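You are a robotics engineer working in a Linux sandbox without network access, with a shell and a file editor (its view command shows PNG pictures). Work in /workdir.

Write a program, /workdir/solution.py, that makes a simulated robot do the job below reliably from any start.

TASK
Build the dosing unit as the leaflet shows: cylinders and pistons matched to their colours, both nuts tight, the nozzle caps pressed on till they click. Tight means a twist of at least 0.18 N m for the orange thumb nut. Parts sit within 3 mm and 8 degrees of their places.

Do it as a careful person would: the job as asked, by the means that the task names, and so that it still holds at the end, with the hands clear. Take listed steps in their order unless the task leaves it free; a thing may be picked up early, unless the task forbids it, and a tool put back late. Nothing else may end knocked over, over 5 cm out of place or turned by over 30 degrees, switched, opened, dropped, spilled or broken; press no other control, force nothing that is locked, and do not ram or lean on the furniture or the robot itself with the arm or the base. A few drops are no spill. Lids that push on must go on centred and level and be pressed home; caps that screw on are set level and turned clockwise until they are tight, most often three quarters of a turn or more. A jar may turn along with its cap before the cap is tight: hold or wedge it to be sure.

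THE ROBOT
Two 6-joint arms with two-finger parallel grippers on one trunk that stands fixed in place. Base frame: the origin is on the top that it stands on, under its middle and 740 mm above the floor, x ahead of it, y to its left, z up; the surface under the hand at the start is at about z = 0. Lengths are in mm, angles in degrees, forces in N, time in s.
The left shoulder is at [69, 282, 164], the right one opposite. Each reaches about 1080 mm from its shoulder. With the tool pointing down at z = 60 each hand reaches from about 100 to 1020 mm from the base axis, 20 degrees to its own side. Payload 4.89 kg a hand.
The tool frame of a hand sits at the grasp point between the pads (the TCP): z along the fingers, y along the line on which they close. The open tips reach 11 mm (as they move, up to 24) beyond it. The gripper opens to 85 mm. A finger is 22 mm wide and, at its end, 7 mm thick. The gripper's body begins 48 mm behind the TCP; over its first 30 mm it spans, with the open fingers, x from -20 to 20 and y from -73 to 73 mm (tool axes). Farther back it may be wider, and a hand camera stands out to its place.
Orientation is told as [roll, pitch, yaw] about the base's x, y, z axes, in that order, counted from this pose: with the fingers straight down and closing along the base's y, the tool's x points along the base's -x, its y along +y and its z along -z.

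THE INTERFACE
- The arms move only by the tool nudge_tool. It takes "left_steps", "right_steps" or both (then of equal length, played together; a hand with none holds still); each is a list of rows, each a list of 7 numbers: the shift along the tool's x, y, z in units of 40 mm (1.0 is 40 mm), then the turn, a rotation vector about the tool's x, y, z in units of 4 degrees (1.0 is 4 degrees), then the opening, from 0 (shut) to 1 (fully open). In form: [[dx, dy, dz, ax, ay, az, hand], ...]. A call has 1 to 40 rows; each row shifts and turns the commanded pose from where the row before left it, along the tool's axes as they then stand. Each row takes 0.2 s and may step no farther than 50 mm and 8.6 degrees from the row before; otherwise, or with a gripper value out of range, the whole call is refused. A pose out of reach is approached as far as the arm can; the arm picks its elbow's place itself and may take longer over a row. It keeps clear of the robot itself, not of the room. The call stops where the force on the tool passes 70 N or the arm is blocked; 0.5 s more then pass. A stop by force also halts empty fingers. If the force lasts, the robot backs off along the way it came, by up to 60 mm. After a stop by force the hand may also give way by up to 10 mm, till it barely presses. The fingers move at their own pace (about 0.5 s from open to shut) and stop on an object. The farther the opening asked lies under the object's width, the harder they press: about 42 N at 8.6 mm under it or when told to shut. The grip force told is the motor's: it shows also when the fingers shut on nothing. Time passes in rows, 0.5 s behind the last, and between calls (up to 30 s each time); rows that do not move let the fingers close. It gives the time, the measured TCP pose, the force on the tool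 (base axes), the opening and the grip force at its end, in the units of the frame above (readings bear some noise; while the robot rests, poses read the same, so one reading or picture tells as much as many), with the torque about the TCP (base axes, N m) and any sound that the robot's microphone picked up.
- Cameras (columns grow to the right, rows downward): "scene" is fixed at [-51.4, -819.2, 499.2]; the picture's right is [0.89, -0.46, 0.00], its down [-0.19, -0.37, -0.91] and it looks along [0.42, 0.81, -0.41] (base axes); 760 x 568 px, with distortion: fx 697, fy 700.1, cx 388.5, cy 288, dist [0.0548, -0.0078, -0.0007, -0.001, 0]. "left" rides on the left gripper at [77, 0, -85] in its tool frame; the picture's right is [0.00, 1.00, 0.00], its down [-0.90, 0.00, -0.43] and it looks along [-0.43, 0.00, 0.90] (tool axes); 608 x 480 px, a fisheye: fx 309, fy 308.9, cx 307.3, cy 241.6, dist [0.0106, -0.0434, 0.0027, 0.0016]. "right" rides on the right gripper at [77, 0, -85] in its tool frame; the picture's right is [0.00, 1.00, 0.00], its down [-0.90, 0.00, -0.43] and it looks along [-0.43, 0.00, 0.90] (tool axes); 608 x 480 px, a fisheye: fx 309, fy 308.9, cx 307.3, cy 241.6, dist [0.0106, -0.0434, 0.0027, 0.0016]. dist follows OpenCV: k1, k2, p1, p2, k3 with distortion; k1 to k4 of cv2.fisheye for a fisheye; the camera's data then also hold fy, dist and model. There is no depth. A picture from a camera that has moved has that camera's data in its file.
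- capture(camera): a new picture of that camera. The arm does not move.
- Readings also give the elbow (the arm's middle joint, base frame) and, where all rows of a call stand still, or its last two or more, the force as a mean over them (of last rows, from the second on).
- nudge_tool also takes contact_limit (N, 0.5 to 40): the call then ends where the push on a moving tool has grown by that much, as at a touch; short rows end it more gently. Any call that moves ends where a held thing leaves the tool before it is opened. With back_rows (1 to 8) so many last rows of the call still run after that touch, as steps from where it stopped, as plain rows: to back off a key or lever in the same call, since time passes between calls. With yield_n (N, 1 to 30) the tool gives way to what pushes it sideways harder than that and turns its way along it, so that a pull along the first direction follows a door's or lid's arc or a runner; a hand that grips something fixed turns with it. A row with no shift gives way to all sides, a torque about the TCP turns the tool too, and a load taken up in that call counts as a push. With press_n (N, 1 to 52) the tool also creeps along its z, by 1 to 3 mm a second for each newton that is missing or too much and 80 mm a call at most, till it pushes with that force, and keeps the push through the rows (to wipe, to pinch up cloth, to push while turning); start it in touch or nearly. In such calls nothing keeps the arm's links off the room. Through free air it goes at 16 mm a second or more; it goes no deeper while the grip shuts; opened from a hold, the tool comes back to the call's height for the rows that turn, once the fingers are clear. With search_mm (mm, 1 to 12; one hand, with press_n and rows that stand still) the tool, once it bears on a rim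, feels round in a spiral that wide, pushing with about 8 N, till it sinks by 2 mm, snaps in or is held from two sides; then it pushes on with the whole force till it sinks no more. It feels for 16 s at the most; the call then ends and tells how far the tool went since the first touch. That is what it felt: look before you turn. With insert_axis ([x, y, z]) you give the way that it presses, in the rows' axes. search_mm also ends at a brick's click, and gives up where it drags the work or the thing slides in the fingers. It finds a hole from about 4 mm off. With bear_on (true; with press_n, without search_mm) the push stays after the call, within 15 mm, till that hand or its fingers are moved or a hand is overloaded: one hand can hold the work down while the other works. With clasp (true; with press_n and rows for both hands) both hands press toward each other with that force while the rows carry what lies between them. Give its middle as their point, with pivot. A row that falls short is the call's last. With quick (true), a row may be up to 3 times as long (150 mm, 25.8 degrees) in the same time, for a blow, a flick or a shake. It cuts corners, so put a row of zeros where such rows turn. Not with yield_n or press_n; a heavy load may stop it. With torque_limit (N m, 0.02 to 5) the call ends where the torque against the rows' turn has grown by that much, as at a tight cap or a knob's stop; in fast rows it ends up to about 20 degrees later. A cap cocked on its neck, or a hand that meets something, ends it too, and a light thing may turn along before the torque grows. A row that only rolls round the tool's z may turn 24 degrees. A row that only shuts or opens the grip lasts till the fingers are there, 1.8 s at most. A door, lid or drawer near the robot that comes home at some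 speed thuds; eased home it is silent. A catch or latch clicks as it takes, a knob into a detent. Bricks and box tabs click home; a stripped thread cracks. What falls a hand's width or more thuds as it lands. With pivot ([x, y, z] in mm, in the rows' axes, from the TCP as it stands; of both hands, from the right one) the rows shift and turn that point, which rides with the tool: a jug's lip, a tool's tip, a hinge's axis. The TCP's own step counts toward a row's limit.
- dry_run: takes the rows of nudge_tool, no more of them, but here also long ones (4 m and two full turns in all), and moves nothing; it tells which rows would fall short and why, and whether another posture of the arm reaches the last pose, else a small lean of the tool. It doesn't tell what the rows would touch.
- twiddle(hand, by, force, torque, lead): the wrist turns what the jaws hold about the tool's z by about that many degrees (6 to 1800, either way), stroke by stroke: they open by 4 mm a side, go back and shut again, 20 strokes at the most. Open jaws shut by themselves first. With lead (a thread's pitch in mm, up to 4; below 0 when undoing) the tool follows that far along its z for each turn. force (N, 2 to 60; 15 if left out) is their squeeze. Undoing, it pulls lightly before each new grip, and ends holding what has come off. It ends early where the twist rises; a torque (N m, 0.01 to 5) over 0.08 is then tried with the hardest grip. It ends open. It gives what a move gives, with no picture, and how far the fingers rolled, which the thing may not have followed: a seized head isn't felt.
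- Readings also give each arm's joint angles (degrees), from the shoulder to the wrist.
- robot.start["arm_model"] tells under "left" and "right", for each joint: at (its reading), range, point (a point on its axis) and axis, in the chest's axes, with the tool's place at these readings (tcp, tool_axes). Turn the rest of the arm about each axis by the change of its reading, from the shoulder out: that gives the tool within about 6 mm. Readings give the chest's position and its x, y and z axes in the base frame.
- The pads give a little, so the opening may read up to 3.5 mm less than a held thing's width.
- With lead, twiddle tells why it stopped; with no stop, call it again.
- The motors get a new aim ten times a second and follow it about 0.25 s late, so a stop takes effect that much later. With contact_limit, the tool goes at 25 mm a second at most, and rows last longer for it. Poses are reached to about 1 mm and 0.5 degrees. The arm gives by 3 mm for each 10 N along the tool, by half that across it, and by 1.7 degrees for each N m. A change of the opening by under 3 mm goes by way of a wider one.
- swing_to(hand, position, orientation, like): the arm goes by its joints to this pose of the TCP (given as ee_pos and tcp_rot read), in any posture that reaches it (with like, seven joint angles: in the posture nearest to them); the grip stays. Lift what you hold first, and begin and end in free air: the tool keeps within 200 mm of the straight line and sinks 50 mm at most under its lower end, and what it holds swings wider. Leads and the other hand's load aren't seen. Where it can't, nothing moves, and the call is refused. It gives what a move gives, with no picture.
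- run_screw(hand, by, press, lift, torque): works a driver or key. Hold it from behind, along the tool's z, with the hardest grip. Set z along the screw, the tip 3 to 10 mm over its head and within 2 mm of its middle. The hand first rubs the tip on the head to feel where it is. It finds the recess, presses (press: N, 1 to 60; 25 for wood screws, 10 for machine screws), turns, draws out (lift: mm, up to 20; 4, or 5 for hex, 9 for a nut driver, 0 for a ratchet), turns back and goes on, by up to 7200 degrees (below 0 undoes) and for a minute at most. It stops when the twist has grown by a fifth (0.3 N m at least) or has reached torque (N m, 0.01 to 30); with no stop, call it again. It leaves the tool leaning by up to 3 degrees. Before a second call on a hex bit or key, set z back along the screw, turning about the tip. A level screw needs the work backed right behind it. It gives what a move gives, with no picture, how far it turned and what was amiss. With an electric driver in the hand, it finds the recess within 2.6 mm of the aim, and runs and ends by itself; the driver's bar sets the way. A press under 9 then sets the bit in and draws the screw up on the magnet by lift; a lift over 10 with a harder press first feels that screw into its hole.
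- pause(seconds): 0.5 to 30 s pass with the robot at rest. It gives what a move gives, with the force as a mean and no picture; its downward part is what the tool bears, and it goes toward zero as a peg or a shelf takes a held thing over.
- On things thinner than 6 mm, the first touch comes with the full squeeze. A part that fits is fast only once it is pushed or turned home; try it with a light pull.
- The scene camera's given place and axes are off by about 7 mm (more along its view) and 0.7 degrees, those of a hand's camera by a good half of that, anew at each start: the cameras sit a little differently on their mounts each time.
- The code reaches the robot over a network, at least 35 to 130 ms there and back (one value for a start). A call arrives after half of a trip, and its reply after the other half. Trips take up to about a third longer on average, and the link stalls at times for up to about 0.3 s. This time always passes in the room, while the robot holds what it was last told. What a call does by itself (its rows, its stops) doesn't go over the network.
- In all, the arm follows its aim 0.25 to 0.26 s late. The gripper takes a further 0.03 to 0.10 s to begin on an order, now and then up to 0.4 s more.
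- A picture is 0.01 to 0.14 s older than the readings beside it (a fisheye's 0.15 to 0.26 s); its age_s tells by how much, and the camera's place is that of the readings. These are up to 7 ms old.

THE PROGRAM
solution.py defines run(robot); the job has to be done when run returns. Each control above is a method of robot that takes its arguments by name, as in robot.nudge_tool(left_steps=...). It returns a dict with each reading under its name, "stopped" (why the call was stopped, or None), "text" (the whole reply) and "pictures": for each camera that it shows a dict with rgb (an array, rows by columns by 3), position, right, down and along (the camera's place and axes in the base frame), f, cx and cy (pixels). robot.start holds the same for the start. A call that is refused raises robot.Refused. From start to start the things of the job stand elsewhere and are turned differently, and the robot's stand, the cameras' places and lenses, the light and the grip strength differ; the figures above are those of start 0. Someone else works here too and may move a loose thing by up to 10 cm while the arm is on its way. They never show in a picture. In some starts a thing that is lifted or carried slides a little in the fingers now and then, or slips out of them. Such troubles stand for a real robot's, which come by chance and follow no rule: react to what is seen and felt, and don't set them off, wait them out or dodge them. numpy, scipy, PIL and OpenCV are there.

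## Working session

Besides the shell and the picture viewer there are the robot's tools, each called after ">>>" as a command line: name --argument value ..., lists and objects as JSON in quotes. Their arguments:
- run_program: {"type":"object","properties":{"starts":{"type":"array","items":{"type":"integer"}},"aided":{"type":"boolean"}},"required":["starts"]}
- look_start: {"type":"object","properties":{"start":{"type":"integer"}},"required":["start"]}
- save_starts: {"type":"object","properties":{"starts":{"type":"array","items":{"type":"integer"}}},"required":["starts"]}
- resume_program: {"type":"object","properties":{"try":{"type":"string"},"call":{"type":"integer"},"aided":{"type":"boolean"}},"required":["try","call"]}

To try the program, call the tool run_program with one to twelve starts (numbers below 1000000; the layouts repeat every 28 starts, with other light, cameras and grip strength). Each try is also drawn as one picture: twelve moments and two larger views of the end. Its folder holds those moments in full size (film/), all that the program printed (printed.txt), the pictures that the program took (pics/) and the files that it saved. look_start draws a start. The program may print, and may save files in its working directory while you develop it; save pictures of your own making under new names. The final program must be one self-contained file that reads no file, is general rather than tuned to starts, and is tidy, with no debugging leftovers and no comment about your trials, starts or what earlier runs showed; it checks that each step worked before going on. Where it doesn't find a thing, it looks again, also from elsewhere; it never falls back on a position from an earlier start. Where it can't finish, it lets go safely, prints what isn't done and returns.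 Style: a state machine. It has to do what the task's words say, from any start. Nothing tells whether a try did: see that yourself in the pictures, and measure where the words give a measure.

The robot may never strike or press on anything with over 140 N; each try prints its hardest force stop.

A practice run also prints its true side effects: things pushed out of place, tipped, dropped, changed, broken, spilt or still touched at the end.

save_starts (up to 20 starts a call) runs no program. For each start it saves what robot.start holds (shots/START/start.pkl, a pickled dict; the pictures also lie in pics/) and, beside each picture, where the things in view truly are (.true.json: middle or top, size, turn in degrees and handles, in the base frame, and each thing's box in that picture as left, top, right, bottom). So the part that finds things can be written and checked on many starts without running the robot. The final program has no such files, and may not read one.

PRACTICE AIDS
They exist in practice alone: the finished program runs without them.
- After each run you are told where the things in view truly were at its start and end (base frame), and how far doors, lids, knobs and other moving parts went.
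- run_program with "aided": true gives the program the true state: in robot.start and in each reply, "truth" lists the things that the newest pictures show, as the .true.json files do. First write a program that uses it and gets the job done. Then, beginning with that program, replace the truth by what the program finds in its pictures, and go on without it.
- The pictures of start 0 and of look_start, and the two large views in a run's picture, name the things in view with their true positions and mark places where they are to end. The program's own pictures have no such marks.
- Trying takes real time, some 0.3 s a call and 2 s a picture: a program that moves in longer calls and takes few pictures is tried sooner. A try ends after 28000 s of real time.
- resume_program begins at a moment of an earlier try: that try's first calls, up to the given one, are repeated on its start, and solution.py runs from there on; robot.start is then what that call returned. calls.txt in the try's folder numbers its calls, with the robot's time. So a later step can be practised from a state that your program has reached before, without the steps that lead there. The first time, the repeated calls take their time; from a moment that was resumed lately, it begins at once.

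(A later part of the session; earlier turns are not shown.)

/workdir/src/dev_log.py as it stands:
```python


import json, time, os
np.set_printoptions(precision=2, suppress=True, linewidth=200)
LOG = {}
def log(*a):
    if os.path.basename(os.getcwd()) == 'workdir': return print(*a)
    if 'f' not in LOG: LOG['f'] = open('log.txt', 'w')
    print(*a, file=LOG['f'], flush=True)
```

```bash
cd /workdir && ls src && wc -l src/*.py && cat build.py && cat src/m0_geometry.py src/m1_camera.py
```

```text
dev_log.py
dev_survey.py
m0_geometry.py
m1_camera.py
m2_edges.py
m3_shapes.py
m4_finding.py
m5_world.py
m6_arm.py
m7_planning.py
    9 src/dev_log.py
   65 src/dev_survey.py
  188 src/m0_geometry.py
  124 src/m1_camera.py
  140 src/m2_edges.py
  213 src/m3_shapes.py
  213 src/m4_finding.py
  141 src/m5_world.py
  116 src/m6_arm.py
  259 src/m7_planning.py
 1468 total
import sys,glob,re
mods=sorted(glob.glob('src/m*.py'))
def text(extra=(),dev=True):
    s=''.join(open(f).read() for f in mods+list(extra))
    if not dev: s=''.join(l for l in s.splitlines(True) if '# DEV' not in l)
    return s
if __name__=='__main__':
    a=sys.argv[1:]
    if a and a[0]=='final': open('solution.py','w').write(text(dev=False))
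    elif a and a[0]=='lib': open('S.py','w').write(text(['src/dev_log.py']))
    else: open('solution.py','w').write(text(['src/dev_log.py']+a))
"""Builds the dosing unit: cylinders, pistons, drive bar, thumb nuts, nozzles and caps.

Lengths are in mm and angles in degrees. A pose is a 4 x 4 matrix in the robot's base frame.
"""
import collections
import functools

import cv2
import numpy as np
from scipy import ndimage
from scipy.optimize import least_squares
from scipy.spatial.transform import Rotation

# ---------------------------------------------------------------- geometry

X, Y, Z = np.eye(3)
TOOL_DOWN = np.diag([-1.0, 1.0, -1.0])


def norm(v):
    return np.linalg.norm(v, axis=-1)


def unit(v):
    return v / np.maximum(norm(v), 1e-9)[..., None]


def heading(angle):
    """The level direction at this angle from the base's x."""
    return np.array([np.cos(np.radians(angle)), np.sin(np.radians(angle)), 0.0])


def bearing(v):
    return float(np.degrees(np.arctan2(v[1], v[0])))


def angle_between(a, b):
    return float(np.degrees(np.arccos(np.clip(unit(a) @ unit(b), -1, 1))))


def rotation(vector):
    return cv2.Rodrigues(np.radians(np.asarray(vector, float)))[0]


def rotation_vector(matrix):
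    return Rotation.from_matrix(matrix).as_rotvec(degrees=True)


def pose(place=(0, 0, 0), axes=np.eye(3)):
    result = np.eye(4)
    result[:3, :3], result[:3, 3] = axes, place
    return result


def inverse(frame):
    return pose(-frame[:3, :3].T @ frame[:3, 3], frame[:3, :3].T)


def carry(frame, points):
    """Points given in a frame, told in that frame's parent."""
    return np.asarray(points, float) @ frame[:3, :3].T + frame[:3, 3]


def shifted(frame, by):
    return pose(frame[:3, 3] + by, frame[:3, :3])


def pointing_down(place, yaw):
    """The tool pose with the fingers straight down and the camera looking along yaw."""
    return pose(place, rotation(Z * yaw) @ TOOL_DOWN)


def across(axis):
    """Two directions square to an axis and to each other."""
    first = unit(np.cross(axis, X if abs(axis[2]) > 0.7 else Z))
    return first, np.cross(axis, first)


def circle(centre, axis, radius, count=36):
    """Points on a circle, and the outward direction at each."""
    first, second = across(axis)
    turn = (np.arange(count)[:, None] + 0.5) * 2 * np.pi / count
    outward = np.cos(turn) * first + np.sin(turn) * second
    return centre + radius * outward, outward


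def lattice(*ranges):
    return np.stack(np.meshgrid(*ranges, indexing='ij'), -1).reshape(-1, len(ranges))


# ---------------------------------------------------------------- the arms' build

ARM_FOOT = np.array([60.0, -420.0, 164.0])  # of the right arm; the left is its mirror image
UPPER_ARM, FOREARM, WRIST_DROP, WRIST_SIDE, TOOL_LENGTH = 425.0, 392.0, 100.0, 134.0, 242.0
JOINT_LOW = np.array([-165, -90, 12, -60, 14, -171])
JOINT_HIGH = np.array([165, 107, 159, 268, 164, 171])
MIRROR = {'right': np.eye(4), 'left': np.diag([1.0, -1.0, 1.0, 1.0])}
FLANGE = np.array([[-1.0, 0, 0], [0, 0, 1], [0, 1, 0]])


def link_frames(joints):
    """Frames of the right arm at its shoulder, elbow, first wrist joint and tool."""
    swing = rotation(Z * joints[0])
    upper = swing @ rotation(Y * joints[1])
    fore = upper @ rotation(Y * joints[2])
    wrist = fore @ rotation(-Y * joints[3])
    tool = wrist @ rotation(-X * joints[4]) @ rotation(Y * joints[5]) @ FLANGE
    elbow = ARM_FOOT + UPPER_ARM * upper[:, 2]
    hand = elbow + FOREARM * fore[:, 2]
    tcp = hand + wrist @ [WRIST_DROP, WRIST_SIDE, 0] + TOOL_LENGTH * tool[:, 2]
    return pose(ARM_FOOT, upper), pose(elbow, fore), pose(hand, wrist), pose(tcp, tool)


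def tool_pose(side, joints):
    return MIRROR[side] @ link_frames(joints)[3] @ MIRROR[side]


def solve_joints(side, tool, slack=0):
    """The joint angles, elbow up, that give this tool pose; None if out of reach."""
    tool = MIRROR[side] @ tool @ MIRROR[side]
    wrist = tool[:3, 3] - TOOL_LENGTH * tool[:3, 2] - ARM_FOOT
    if norm(wrist[:2]) < WRIST_SIDE + 25:
        return None
    swing = np.arctan2(wrist[1], wrist[0]) - np.arcsin(WRIST_SIDE / norm(wrist[:2]))
    back = rotation(-Z * np.degrees(swing))
    axes = back @ tool[:3, :3]
    pitch = np.arctan2(-axes[0, 2], -axes[2, 2])
    drop = np.array([np.cos(pitch), 0, -np.sin(pitch)])
    out, _, up = back @ wrist - WRIST_DROP * drop
    bend = (out ** 2 + up ** 2 - UPPER_ARM ** 2 - FOREARM ** 2) / (2 * UPPER_ARM * FOREARM)
    if abs(bend) > 1:
        return None
    elbow = np.arccos(bend)
    lift = np.arctan2(out, up) - np.arctan2(FOREARM * np.sin(elbow), UPPER_ARM + FOREARM * bend)
    joints = np.degrees([swing, lift, elbow, lift + elbow - pitch,
                         np.arccos(np.clip(axes[1, 2], -1, 1)),
                         np.arctan2(drop @ axes[:, 1], -drop @ axes[:, 0])])
    return joints if (joints > JOINT_LOW - slack).all() and (joints < JOINT_HIGH + slack).all() else None


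def finger_reach(gap):
    """How far the fingertips reach beyond the TCP."""
    return np.sqrt(57.0 ** 2 - (gap / 2 - 6.5) ** 2) - 33.0


def beads(start, end, radius, count):
    return np.c_[np.linspace(start, end, count), np.full(count, float(radius))]


@functools.lru_cache(None)
def finger_spheres(gap):
    """The fingers and their links as spheres (x, y, z, radius) in the tool's frame."""
    pad, tip = gap / 2, finger_reach(gap)
    elbow = np.interp(gap, [0, 25, 47, 85], [58, 62, 64, 65]), np.interp(gap, [0, 25, 47, 85], [-62, -70, -75, -89])
    rows = [beads((x, pad + 0.7, tip - 0.7), (x, pad + 6.3, tip - 0.7), 0.7, 2) for x in (-10, 10)]
    for x in (-7.5, -2.5, 2.5, 7.5):
        rows.append(beads((x, pad + 3.5, tip - 3.5), (x, pad + 3.5, tip - 36), 3.6, 8))
        rows.append(beads((0.85 * x, pad + 10, tip - 8.5), (0.85 * x, pad + 10, tip - 36), 3.6, 7))
    for x in (-9, 0, 9):
        rows.append(beads((x, pad + 8, tip - 43), (x, pad + 27, tip - 48), 8, 4))
        rows.append(beads((x, pad + 27, tip - 48), (x, *elbow), 8, 7)[1:])
    for x in (-13, 0, 13):
        rows.append(beads((x, pad + 7, tip - 50), (x, 13, -78), 8, 6))
    finger = np.concatenate(rows)
    return np.r_[finger, finger * [1, -1, 1, 1]]


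PALM = np.concatenate([beads((0, -8, -68), (0, 8, -68), 22, 2), beads((0, -21, -86), (0, 21, -86), 23, 3)])
HAND_BODY = np.concatenate([
    PALM, np.c_[circle(-113 * Z, Z, 25, 8)[0], np.full(8, 17.0)],
    beads((0, 0, -138), (0, 0, -262), 46, 6),
    beads((-43, -7, -96), (-43, 7, -96), 20, 2), beads((-43, -7, -113), (-43, 7, -113), 20, 2),
    beads((77, -10, -99), (77, 10, -99), 20, 2), beads((88, -10, -94), (88, 10, -94), 20, 2),
    beads((45, 0, -121), (60, 0, -114), 12, 2)])
LINKS = (np.concatenate([beads((0, 60, 0), (0, 150, 0), 68, 3), beads((0, 138, 60), (0, 138, 370), 56, 7),
                         beads((0, -10, UPPER_ARM), (0, 150, UPPER_ARM), 70, 4)]),
         beads((0, 7, 60), (0, 7, FOREARM - 40), 50, 8),
         np.concatenate([beads((0, -20, 0), (0, WRIST_SIDE, 0), 52, 5),
                         beads((-20, WRIST_SIDE, 0), (WRIST_DROP, WRIST_SIDE, 0), 52, 4)]))


def carry_spheres(frame, spheres):
    return np.c_[carry(frame, spheres[:, :3]), spheres[:, 3]]


def link_spheres(side, joints):
    """An arm from its shoulder to its wrist as spheres in the base frame, shoulder first."""
    return np.concatenate([carry_spheres(MIRROR[side] @ frame, link) for frame, link in zip(link_frames(joints), LINKS)])


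# ---------------------------------------------------------------- cameras

CAMERA_MOUNT = pose([77.0, 0.0, -85.0], rotation(-Y * 25.5) @ rotation(Z * 90))
MAT, GREY, DARK, YELLOW, GREEN, RED, ORANGE, PURPLE, OTHER, HIDDEN = range(10)
COLOUR_NAMES = {YELLOW: 'yellow', GREEN: 'green', RED: 'red'}
MAT_TINT = np.array([0.78, 1.0, 1.19])
IMAGE_CIRCLE, PALM_ROW = 308, 410  # pixels: beyond these a picture shows nothing of the room


class Eye:
    """A hand camera: how it sits on its mount, and how it renders colour."""

    def __init__(self):
        self.correction = np.zeros(6)
        self.offsets = []
        self.mat_tint = None

    @property
    def mount(self):
        return CAMERA_MOUNT @ pose(self.correction[:3], rotation(self.correction[3:]))

    def balance(self, rgb):
        """The picture with colour cast and exposure taken out; the blue mat is the reference."""
        sample = rgb[:280:3, ::3].reshape(-1, 3).astype(float) + 1
        sample = sample[(sample[:, 1] > 40) & (sample.max(1) < 254)]
        tints = np.log(sample / sample[:, 1:2])
        if self.mat_tint is None:
            counts, reds, blues = np.histogram2d(tints[:, 0], tints[:, 2], 80, [(-1, 1), (-1, 1)])
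            counts = ndimage.gaussian_filter(counts, 1)
            peaks = np.argwhere((counts == ndimage.maximum_filter(counts, 5)) & (counts > 0.3 * counts.max()))
            red, blue = max(peaks, key=lambda peak: peak[1] - peak[0])
            self.mat_tint = np.median(tints[norm(tints - [reds[red], 0, blues[blue]]) < 0.1], axis=0)
        on_mat = norm(tints - self.mat_tint) < 0.1
        level = np.median(sample[on_mat, 1]) if on_mat.mean() > 0.05 else 120
        return rgb * (MAT_TINT / np.exp(self.mat_tint) * 120 / level).astype(np.float32)


class View:
    """One picture of a hand camera, with the place it was taken from."""

    def __init__(self, eye, picture, tool_reading, gap):
        self.eye, self.gap = eye, gap
        self.focal = np.array([picture['f'], picture['fy']])
        self.middle = np.array([picture['cx'], picture['cy']])
        self.dist = picture['dist']
        axes = np.transpose([picture['right'], picture['down'], picture['along']])
        stated = pose(picture['position'], Rotation.from_matrix(axes).as_matrix())
        self.stated_tool = stated @ inverse(CAMERA_MOUNT)
        turn = rotation_vector(tool_reading[:3, :3] @ self.stated_tool[:3, :3].T)
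        eye.offsets.append(np.r_[tool_reading[:3, 3] - self.stated_tool[:3, 3], turn])
        self.image = cv2.GaussianBlur(eye.balance(picture['rgb']), (0, 0), 0.6)
        self.labels = self.classify()
        self.slim = self.girth = None
        self.update()

    def update(self):
        """Takes over the eye's present calibration."""
        offset = np.median(self.eye.offsets, axis=0)
        self.tool = pose(self.stated_tool[:3, 3] + offset[:3],
                         rotation(offset[3:]) @ self.stated_tool[:3, :3])
        self.frame = self.tool @ self.eye.mount
        self.fingers = self.cover(carry_spheres(self.tool, finger_spheres(round(self.gap))))

    @property
    def origin(self):
        return self.frame[:3, 3]

    def lens_gain(self, off_axis):
        return 1 + sum(k * off_axis ** (2 * n + 2) for n, k in enumerate(self.dist))

    def project(self, points):
        local = (np.asarray(points, float) - self.origin) @ self.frame[:3, :3]
        out = np.hypot(local[..., 0], local[..., 1]) + 1e-9
        off_axis = np.minimum(np.arctan2(out, local[..., 2]), 1.4)
        scale = off_axis * self.lens_gain(off_axis) / out
        return local[..., :2] * scale[..., None] * self.focal + self.middle

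    def rays(self, pixels):
        flat = (np.asarray(pixels, float) - self.middle) / self.focal
        out = norm(flat) + 1e-9
        off_axis = out
        for _ in range(6):
            off_axis = out / self.lens_gain(off_axis)
        local = np.concatenate([flat * (np.sin(off_axis) / out)[..., None],
                                np.cos(off_axis)[..., None]], -1)
        return local @ self.frame[:3, :3].T

    def at_height(self, pixels, height):
        rays = self.rays(pixels)
        return self.origin + rays * ((height - self.origin[2]) / np.minimum(rays[..., 2:], -0.02))

    def labels_at(self, points, labels=None):
        """The label that each point shows with; HIDDEN if a finger is in the way."""
        pixels = np.rint(self.project(points)).astype(int)
        rows, columns = self.labels.shape
        where = np.clip(pixels[..., 1], 0, rows - 1), np.clip(pixels[..., 0], 0, columns - 1)
        beside = np.abs((points - self.tool[:3, 3]) @ self.tool[:3, 1]) > self.gap / 2 + 1
        return np.where(self.fingers[where] & beside, HIDDEN, (self.labels if labels is None else labels)[where])

    def cover(self, spheres):
        """The pixels that some spheres cover."""
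        mask = np.zeros(self.labels.shape, np.uint8)
        sizes = self.focal[0] * np.arcsin(np.minimum(spheres[:, 3] / norm(spheres[:, :3] - self.origin), 0.9))
        for pixel, size in zip(self.project(spheres[:, :3]), sizes):
            cv2.circle(mask, (int(round(pixel[0])), int(round(pixel[1]))), int(size + 2.5), 1, -1)
        return mask > 0

    def classify(self):
        """Gives each pixel the label of its colour."""
        hue, saturation, value = cv2.split(cv2.cvtColor(self.image, cv2.COLOR_RGB2HSV))
        labels = np.full(hue.shape, GREY, np.uint8)
        labels[value < 55] = DARK
        labels[(hue > 190) & (hue < 232) & (saturation > 0.19) & (value > 35)] = MAT
        labels[(hue > 190) & (hue < 232) & (saturation > 0.58) & (value > 35)] = OTHER
        vivid = (saturation > 0.3) & (value > 28)
        for label, low, high in ((RED, 0, 9), (ORANGE, 9, 33), (YELLOW, 33, 70), (GREEN, 90, 175),
                                 (PURPLE, 236, 305), (RED, 330, 361)):
            labels[vivid & (hue >= low) & (hue < high)] = label
        rows, columns = np.indices(labels.shape)
        labels[(np.hypot(columns - self.middle[0], rows - self.middle[1]) > IMAGE_CIRCLE) | (rows > PALM_ROW)] = HIDDEN
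        labels[[0, -1]] = labels[:, [0, -1]] = HIDDEN
        return labels
```

```bash
cd /workdir && cat src/m2_edges.py src/m3_shapes.py
```

```text
# ---------------------------------------------------------------- fitting models to edges

def snap_to_edges(view, points, tangents, reach):
    """Finds the picture's edge within reach pixels across each point of a model's outline.

    Gives the edges' pixels, the directions across them and a weight for each.
    """
    pixels = view.project(points)
    along = unit(view.project(points + 0.1 * tangents) - pixels)
    normals = np.stack([-along[:, 1], along[:, 0]], 1)
    steps = np.arange(-reach - 1, reach + 1.01, 0.25)
    strips = (pixels[:, None] + steps[:, None] * normals[:, None]).astype(np.float32)
    shades = cv2.remap(view.image, strips[..., 0], strips[..., 1], cv2.INTER_CUBIC,
                       borderMode=cv2.BORDER_REPLICATE)
    slope = norm(shades[:, 4:] - shades[:, :-4]) / np.sqrt(shades.mean((1, 2)).clip(0) + 5)[:, None]
    steps = steps[3:-3]
    before, here, after = slope[:, :-2], slope[:, 1:-1], slope[:, 2:]
    peaks = np.sqrt(here) * (here >= before) * (here >= after) * np.exp(-0.7 * (steps / reach) ** 2)
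    best = np.arange(len(points)), peaks.argmax(1)
    bend = np.minimum(before[best] - 2 * here[best] + after[best], -1e-6)
    offsets = steps[best[1]] + 0.125 * np.clip((before[best] - after[best]) / bend, -2, 2)
    weights = np.clip(here[best] / 0.9 - 0.2, 0, 1) * (peaks[best] > 0)
    weights *= view.labels_at(points) != HIDDEN
    return pixels + offsets[:, None] * normals, normals, weights


def fit_edges(views, outline, locate, start, doubt, reaches):
    """Adjusts some numbers till a rigid model's outline lies on the edges in the views.

    outline(view, frame) gives the points and tangents that show, in the model's frame, and
    locate(numbers) gives that frame. doubt tells how far each number may stray from its start.
    Gives the numbers, and the share of the outline that found its edge.
    """
    start = np.asarray(start, float)
    numbers, share = start, 0.0
    for reach in reaches:
        frame, found = locate(numbers), []
        for view in views:
            points, tangents = outline(view, frame)
            shown = view.labels_at(carry(frame, points)) != HIDDEN
            if shown.any():
                edges = snap_to_edges(view, carry(frame, points[shown]), tangents[shown] @ frame[:3, :3].T, reach)
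                found.append((view, points[shown], *edges))
        if not found:
            break

        def misses(trial):
            frame = locate(trial)
            return np.concatenate([((view.project(carry(frame, points)) - edges) * normals).sum(1)
                                   for view, points, edges, normals, _ in found])

        weights = np.concatenate([item[-1] for item in found])
        slack = max(0.5, reach / 4)

        def residuals(trial):
            miss = misses(trial) / slack
            return np.r_[np.sign(miss) * np.sqrt(weights * np.log1p(miss ** 2)), (trial - start) / doubt]

        numbers = least_squares(residuals, numbers, x_scale=np.minimum(doubt, 3), diff_step=None,
                                xtol=1e-4, max_nfev=15).x
        share = float(np.mean((np.abs(misses(numbers)) < 0.8) * (weights > 0.15)))
    return numbers, share


# ---------------------------------------------------------------- the unit's base

PITCH, PLATE_TOP, RING_RADIUS = 54.0, 28.2, 23.25
POST_Y, POST_TOP, STUD_TOP = 98.0, 87.0, 104.0
RAIL_X, RAIL_TOP, RAIL_MOUTH = -68.0, 66.0, 3.7


def level_frame(x, y, z, yaw):
    return pose((x, y, z), rotation(Z * yaw))


def ring_outline(view, frame):
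    rims = [circle(np.array([0, slot * PITCH, PLATE_TOP]), Z, RING_RADIUS) for slot in (-1, 0, 1)]
    points, outward = (np.concatenate(part) for part in zip(*rims))
    painted = np.isin(view.labels_at(carry(frame, points - 3 * outward)), list(COLOUR_NAMES))
    return points[painted], np.cross(Z, outward[painted])


def find_rings(view):
    """The base's x, y, z and yaw and each colour's slot, if its three rings show in the view."""
    xs, ys = np.arange(120, 760, 2.0), np.arange(-440, 440, 2.0)
    cells = lattice(xs, ys, [PLATE_TOP])
    labels = view.labels_at(cells).reshape(len(xs), len(ys))
    radius = 2 * np.hypot(*np.mgrid[-14:15, -14:15])
    ring = (radius > 17.5) & (radius < 23)
    beside = (radius < 15) | ((radius > 25) & (radius < 28))
    pattern = ring / ring.sum() - beside / beside.sum()
    centres = {}
    for colour in COLOUR_NAMES:
        match = cv2.filter2D((labels == colour).astype(np.float32), -1, pattern)
        if match.max() < 0.45:
            return None
        centres[colour] = cells[match.argmax()]
    first, middle, last = sorted(centres, key=lambda colour: centres[colour][1])
    step = (centres[last] - centres[first]) / 2
    if abs(norm(step) - PITCH) > 5 or norm(centres[first] + step - centres[middle]) > 5:
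        return None
    return np.r_[centres[middle][:2], 0, bearing(step) - 90], {first: -1, middle: 0, last: 1}


def calibrate(eye, views):
    """Finds how a camera sits on its mount from its views of the rings.

    Gives the base's frame as this arm sees it and each colour's slot, or None.
    """
    edges, slots, start = [], None, None
    for view in views:
        view.update()
        rings = find_rings(view)
        if rings is None:
            continue
        start, slots = rings
        numbers, share = fit_edges([view], ring_outline, lambda n: level_frame(*n), start, [20, 20, 20, 5], (4, 2))
        frame = level_frame(*numbers)
        points, tangents = ring_outline(view, frame)
        if share > 0.6 and len(points) > 50:
            edges.append((view, points, *snap_to_edges(view, carry(frame, points), tangents @ frame[:3, :3].T, 1.5)))
    if len(edges) < 4:
        return None

    def residuals(numbers):
        eye.correction, (x, y, yaw, swell) = numbers[:6], numbers[6:]
        misses = []
        for view, points, pixels, normals, weights in edges:
            view.frame = view.tool @ eye.mount
            miss = view.project(carry(level_frame(x, y, 0, yaw), points)) - pixels
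            misses.append(((miss * normals).sum(1) + swell) * weights)
        return np.concatenate(misses)

    numbers = least_squares(residuals, np.r_[eye.correction, start[[0, 1, 3]], 0]).x
    fit = least_squares(residuals, numbers, loss='soft_l1', f_scale=0.3)
    spread = np.median(np.abs(residuals(fit.x)))
    print(len(edges), fit.x, spread)  # DEV
    return (level_frame(*fit.x[6:8], 0, fit.x[8]), slots) if spread < 0.5 else None


# ---------------------------------------------------------------- the parts' shapes

PAINT, OUTSIDE = 10, 11  # in a shape's portrait: its own colour, and what lies round it


def axial_frame(foot, axis):
    return pose(foot, np.transpose([*across(unit(axis)), unit(axis)]))


def box(frame, low, high):
    """A solid: its frame at its middle, its half sizes, and whether it is round."""
    low, high = np.array(low, float), np.array(high, float)
    return frame @ pose((low + high) / 2), (high - low) / 2, False


def pillar(frame, x, y, low, high, radius):
    return frame @ pose((x, y, (low + high) / 2)), np.array([radius, radius, (high - low) / 2]), True


def pierce(starts, ways, radius):
    """How far rays go till they enter and leave an endless cylinder round z."""
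    square = (ways[..., :2] ** 2).sum(-1) + 1e-12
    nearest = -(starts[..., :2] * ways[..., :2]).sum(-1) / square
    room = nearest ** 2 - ((starts[..., :2] ** 2).sum(-1) - radius ** 2) / square
    half = np.sign(room) * np.sqrt(np.abs(room))
    return nearest - half, nearest + half


class Solids:
    """Boxes and cylinders to keep clear of."""

    def __init__(self, solids):
        frames, self.halves, self.round = (np.array(column) for column in zip(*solids))
        self.middles, self.axes = frames[:, None, :3, 3], frames[:, :3, :3]

    def distances(self, points, which=slice(None)):
        local = np.abs((points - self.middles[which]) @ self.axes[which])
        is_round = self.round[which, None]
        local[..., 0] = np.where(is_round, np.hypot(local[..., 0], local[..., 1]), local[..., 0])
        beyond = local - self.halves[which, None]
        beyond[..., 1] = np.where(is_round, -1e3, beyond[..., 1])
        return np.sqrt((np.maximum(beyond, 0) ** 2).sum(-1)) + np.minimum(beyond.max(-1), 0)

    def clearance(self, spheres, enough=20.0):
        """The smallest gap between some spheres and the solids, up to a gap that is enough."""
        middle = spheres[:, :3].mean(0)
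        size = (norm(spheres[:, :3] - middle) + spheres[:, 3]).max()
        near = self.distances(middle[None])[:, 0] < size + enough
        return min(enough, (self.distances(spheres[:, :3], near) - spheres[:, 3]).min()) if near.any() else enough

    def cast(self, origin, rays):
        """How far each ray from a point goes till it meets a solid; inf if it meets none."""
        depth = np.full(len(rays), np.inf)
        for middle, axes, half, is_round in zip(self.middles[:, 0], self.axes, self.halves, self.round):
            room = norm(middle - origin) ** 2 - half @ half
            near = np.flatnonzero(rays @ (middle - origin) > (np.sqrt(room) if room > 0 else -np.inf))
            start, ways = (origin - middle) @ axes, rays[near] @ axes + 1e-9
            ends = (-half - start) / ways, (half - start) / ways
            enter, leave = np.minimum(*ends).max(1), np.maximum(*ends).min(1)
            if is_round:
                first, last = pierce(start, ways, half[0])
                enter, leave = np.maximum(enter, first), np.minimum(leave, last)
            depth[near] = np.minimum(depth[near], np.where((enter < leave) & (enter > 0), enter, np.inf))
        return depth

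    def hide(self, point, eye):
        """Whether a solid stands between a point and an eye."""
        return self.cast(eye, unit(point - eye)[None])[0] < norm(point - eye) - 6


class Shape:
    """A round part as a stack of discs (from, to, radius, label), counted from its lower end."""

    def __init__(self, name, discs, key, lying, face_rings=()):
        self.name, self.discs, self.face_rings = name, np.array(discs, float), face_rings
        self.length = self.discs[-1, 1]
        low, high, self.radius, _ = self.discs[key]
        self.key_height = (low + high) / 2  # the middle of the disc that it is known and held by
        self.telling = [key] if self.discs[key, 3] == PAINT else range(len(discs))  # discs that must show
        self.lying = lying  # how steeply its axis rises when it lies on its side
        self.portraits = [np.array(part) for part in zip(*map(self.portrait, range(0, 181, 10)))]
        self.spheres = np.concatenate([beads(Z * (low + inset), Z * (high - inset), 1.25 * radius, 4)
                                       for low, high, radius, _ in self.discs if high - low > 2
                                       for inset in [min(0.7 * radius, (high - low) / 2)]])

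    def solids(self, frame):
        return [pillar(frame, 0, 0, low, high, radius) for low, high, radius, _ in self.discs if high - low > 2]

    def cast(self, starts, ways, shrink=0.0):
        """How far each ray goes to the shape's skin (inf if it misses), and the disc it meets."""
        low, high, radius = (self.discs[:, k, None] for k in range(3))
        first, last = pierce(starts, ways, radius - shrink)
        rise = ways[:, 2] + 1e-9
        ends = (low + shrink - starts[:, 2]) / rise, (high - shrink - starts[:, 2]) / rise
        enter, leave = np.maximum(first, np.minimum(*ends)), np.minimum(last, np.maximum(*ends))
        enter = np.where((enter < leave) & (leave > 0), enter, np.inf)
        return enter.min(0), enter.argmin(0)

    def portrait(self, angle):
        """Points that show from this angle to the axis, the labels that they should bear, and their discs."""
        toward = rotation(Y * angle) @ Z
        side = np.arange(-45, 45.1, 0.5)
        grid = lattice(side, side)
        starts = Z * self.length / 2 + grid @ [Y, np.cross(toward, Y)] + 100 * toward
        depth, disc = self.cast(starts, np.tile(-toward, (len(starts), 1)))
        hit = np.isfinite(depth).reshape(len(side), -1)
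        gap, nearest = ndimage.distance_transform_edt(~hit, 0.5, return_indices=True)
        depth = depth.reshape(hit.shape)[tuple(nearest)].ravel()
        points = starts - depth[:, None] * toward
        labels = self.discs[disc, 3].astype(int)
        for height, radius, label in self.face_rings:
            labels[(np.abs(points[:, 2] - height) < 0.01) & (norm(points[:, :2]) < radius)] = label
        labels[~hit.ravel()] = OUTSIDE
        mirroring = (labels == GREY) & (np.abs(points[:, 1]) > 0.6 * self.discs[disc, 2])
        inside = np.flatnonzero(ndimage.binary_erosion(hit).ravel() & ~mirroring)
        weight = 1 / np.sqrt(np.bincount(disc[inside])[disc[inside]])
        picks = np.searchsorted(np.cumsum(weight) / weight.sum(), (np.arange(64) + 0.5) / 64)
        outside = np.flatnonzero((gap > 1.5) & (gap < 3.6))
        chosen = np.r_[inside[picks], outside[np.linspace(0, len(outside) - 1, 40).astype(int)]]
        return points[chosen] - Z * self.key_height, labels[chosen], np.where(hit.ravel(), disc, -1)[chosen]

    def outline(self, view, frame):
        """The rims and sides that show in a view, as points and tangents in the shape's frame."""
        eye = carry(inverse(frame), view.origin)
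        rims = {(height, radius) for low, high, radius, _ in self.discs for height in (low, high)}
        points, tangents = [], []
        for height, radius in sorted(rims) + [ring[:2] for ring in self.face_rings]:
            rim, outward = circle(Z * height, Z, radius, int(8 + 2 * radius))
            points.append(rim)
            tangents.append(np.cross(Z, outward))
        for low, high, radius, _ in self.discs:
            if norm(eye[:2]) > 1.5 * radius:
                graze = np.degrees(np.arccos(radius / norm(eye[:2])))
                heights = np.arange(low + 1.5, high - 1, 2.0)[:, None]
                for turn in (graze, -graze):
                    points.append(radius * heading(bearing(eye) + turn) + heights * Z)
                    tangents.append(np.tile(Z, (len(heights), 1)))
        points, tangents = np.concatenate(points), np.concatenate(tangents)
        shows = np.isinf(self.cast(points, unit(eye - points), 0.1)[0])
        return points[shows], tangents[shows]

    def rest_height(self, axes):
        """The height of the key point over a floor that the shape touches."""
        rise = axes[..., 2, None]
        ends = self.discs[:, :2].ravel() - self.key_height
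        return (np.repeat(self.discs[:, 2], 2) * np.sqrt(np.clip(1 - rise ** 2, 0, 1)) - ends * rise).max(-1)


CYLINDER = Shape('cylinder', [(0, 1.5, 13.5, GREY), (1.5, 28.3, 14.9, GREY), (28.3, 50, 14.9, PAINT),
                              (50, 55.8, 14.9, GREY)], 2, 0, [(55.8, 6.5, GREY)])
PISTON = Shape('piston', [(0, 1.5, 4.5, GREY), (1.5, 47, 5.9, GREY), (47, 64.2, 10.9, PAINT), (64.2, 70.3, 3.5, GREY)],
               2, 6.2)
NUT = Shape('nut', [(0, 5.6, 8, GREY), (5.6, 17.8, 13.3, PAINT)], 1, 0, [(17.8, 8.1, GREY), (17.8, 3.1, GREY)])
NOZZLE = Shape('nozzle', [(0, 34, 2, GREY), (34, 50, 7.9, GREY), (50, 59, 3.9, GREY)], 1, 0)
CAP = Shape('cap', [(0, 0.8, 7, PAINT), (0.8, 14.8, 7.8, PAINT), (14.8, 16, 6.4, PAINT)], 1, 0, [(0, 4, DARK)])


class Slab:
    """A dark block with holes (x, y, radius): it lies along its frame's y, with its underside at z = 0."""

    def __init__(self, name, half_width, half_length, thickness, holes):
        self.name, self.radius, self.half_length, self.length, self.holes = name, half_width, half_length, thickness, holes
        self.key_height = thickness / 2
        self.spheres = np.concatenate([beads((x, 5 - half_length, self.key_height), (x, half_length - 5, self.key_height), 7, 23)
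                                       for x in (6 - half_width, half_width - 6)])

    def solids(self, frame):
        return [box(frame, (-self.radius, -self.half_length, 0), (self.radius, self.half_length, self.length))]

    def outline(self, view, frame):
        eye = carry(inverse(frame), view.origin)
        points, tangents = [], []
        for outward, along, half, span in ((X, Y, self.radius, self.half_length - 7), (Y, X, self.half_length, self.radius - 4)):
            steps = np.linspace(-span, span, max(12, int(span / 3)))[:, None]
            for side in (outward, -outward):
                height = 0.3 if eye @ side > half else self.length - 0.3
                points.append(side * half + steps * along + height * Z)
                tangents.append(np.tile(along, (len(steps), 1)))
        for x, y, radius in self.holes:
            rim, outward = circle(np.array([x, y, self.length]), Z, radius, 16)
            points.append(rim)
            tangents.append(np.cross(Z, outward))
        return np.concatenate(points), np.concatenate(tangents)


BAR = Slab('drive bar', 13, 112, 8, [(0, -POST_Y, 4.2), (0, -PITCH, 6), (0, 0, 6), (0, PITCH, 6), (0, POST_Y, 4.2)])
RACK = Slab('rack', 42, 70, 28, [])
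BAR_REST = 12.0  # the height at which the bar lies at first


class Part:
    """A part of the unit. Its frame is None while nobody knows where it is."""

    def __init__(self, shape, colour, frame=None, seat=None):
        self.shape, self.colour, self.frame, self.seat = shape, colour, frame, seat
        self.seated, self.tries = False, 0

    def __str__(self):
        return f'{COLOUR_NAMES[self.colour]} {self.shape.name}' if self.colour in COLOUR_NAMES else self.shape.name

    @property
    def axis(self):
        return self.frame[:3, 2]

    @property
    def key(self):
        return carry(self.frame, Z * self.shape.key_height)

    @property
    def solids(self):
        return [] if self.frame is None else self.shape.solids(self.frame)
```

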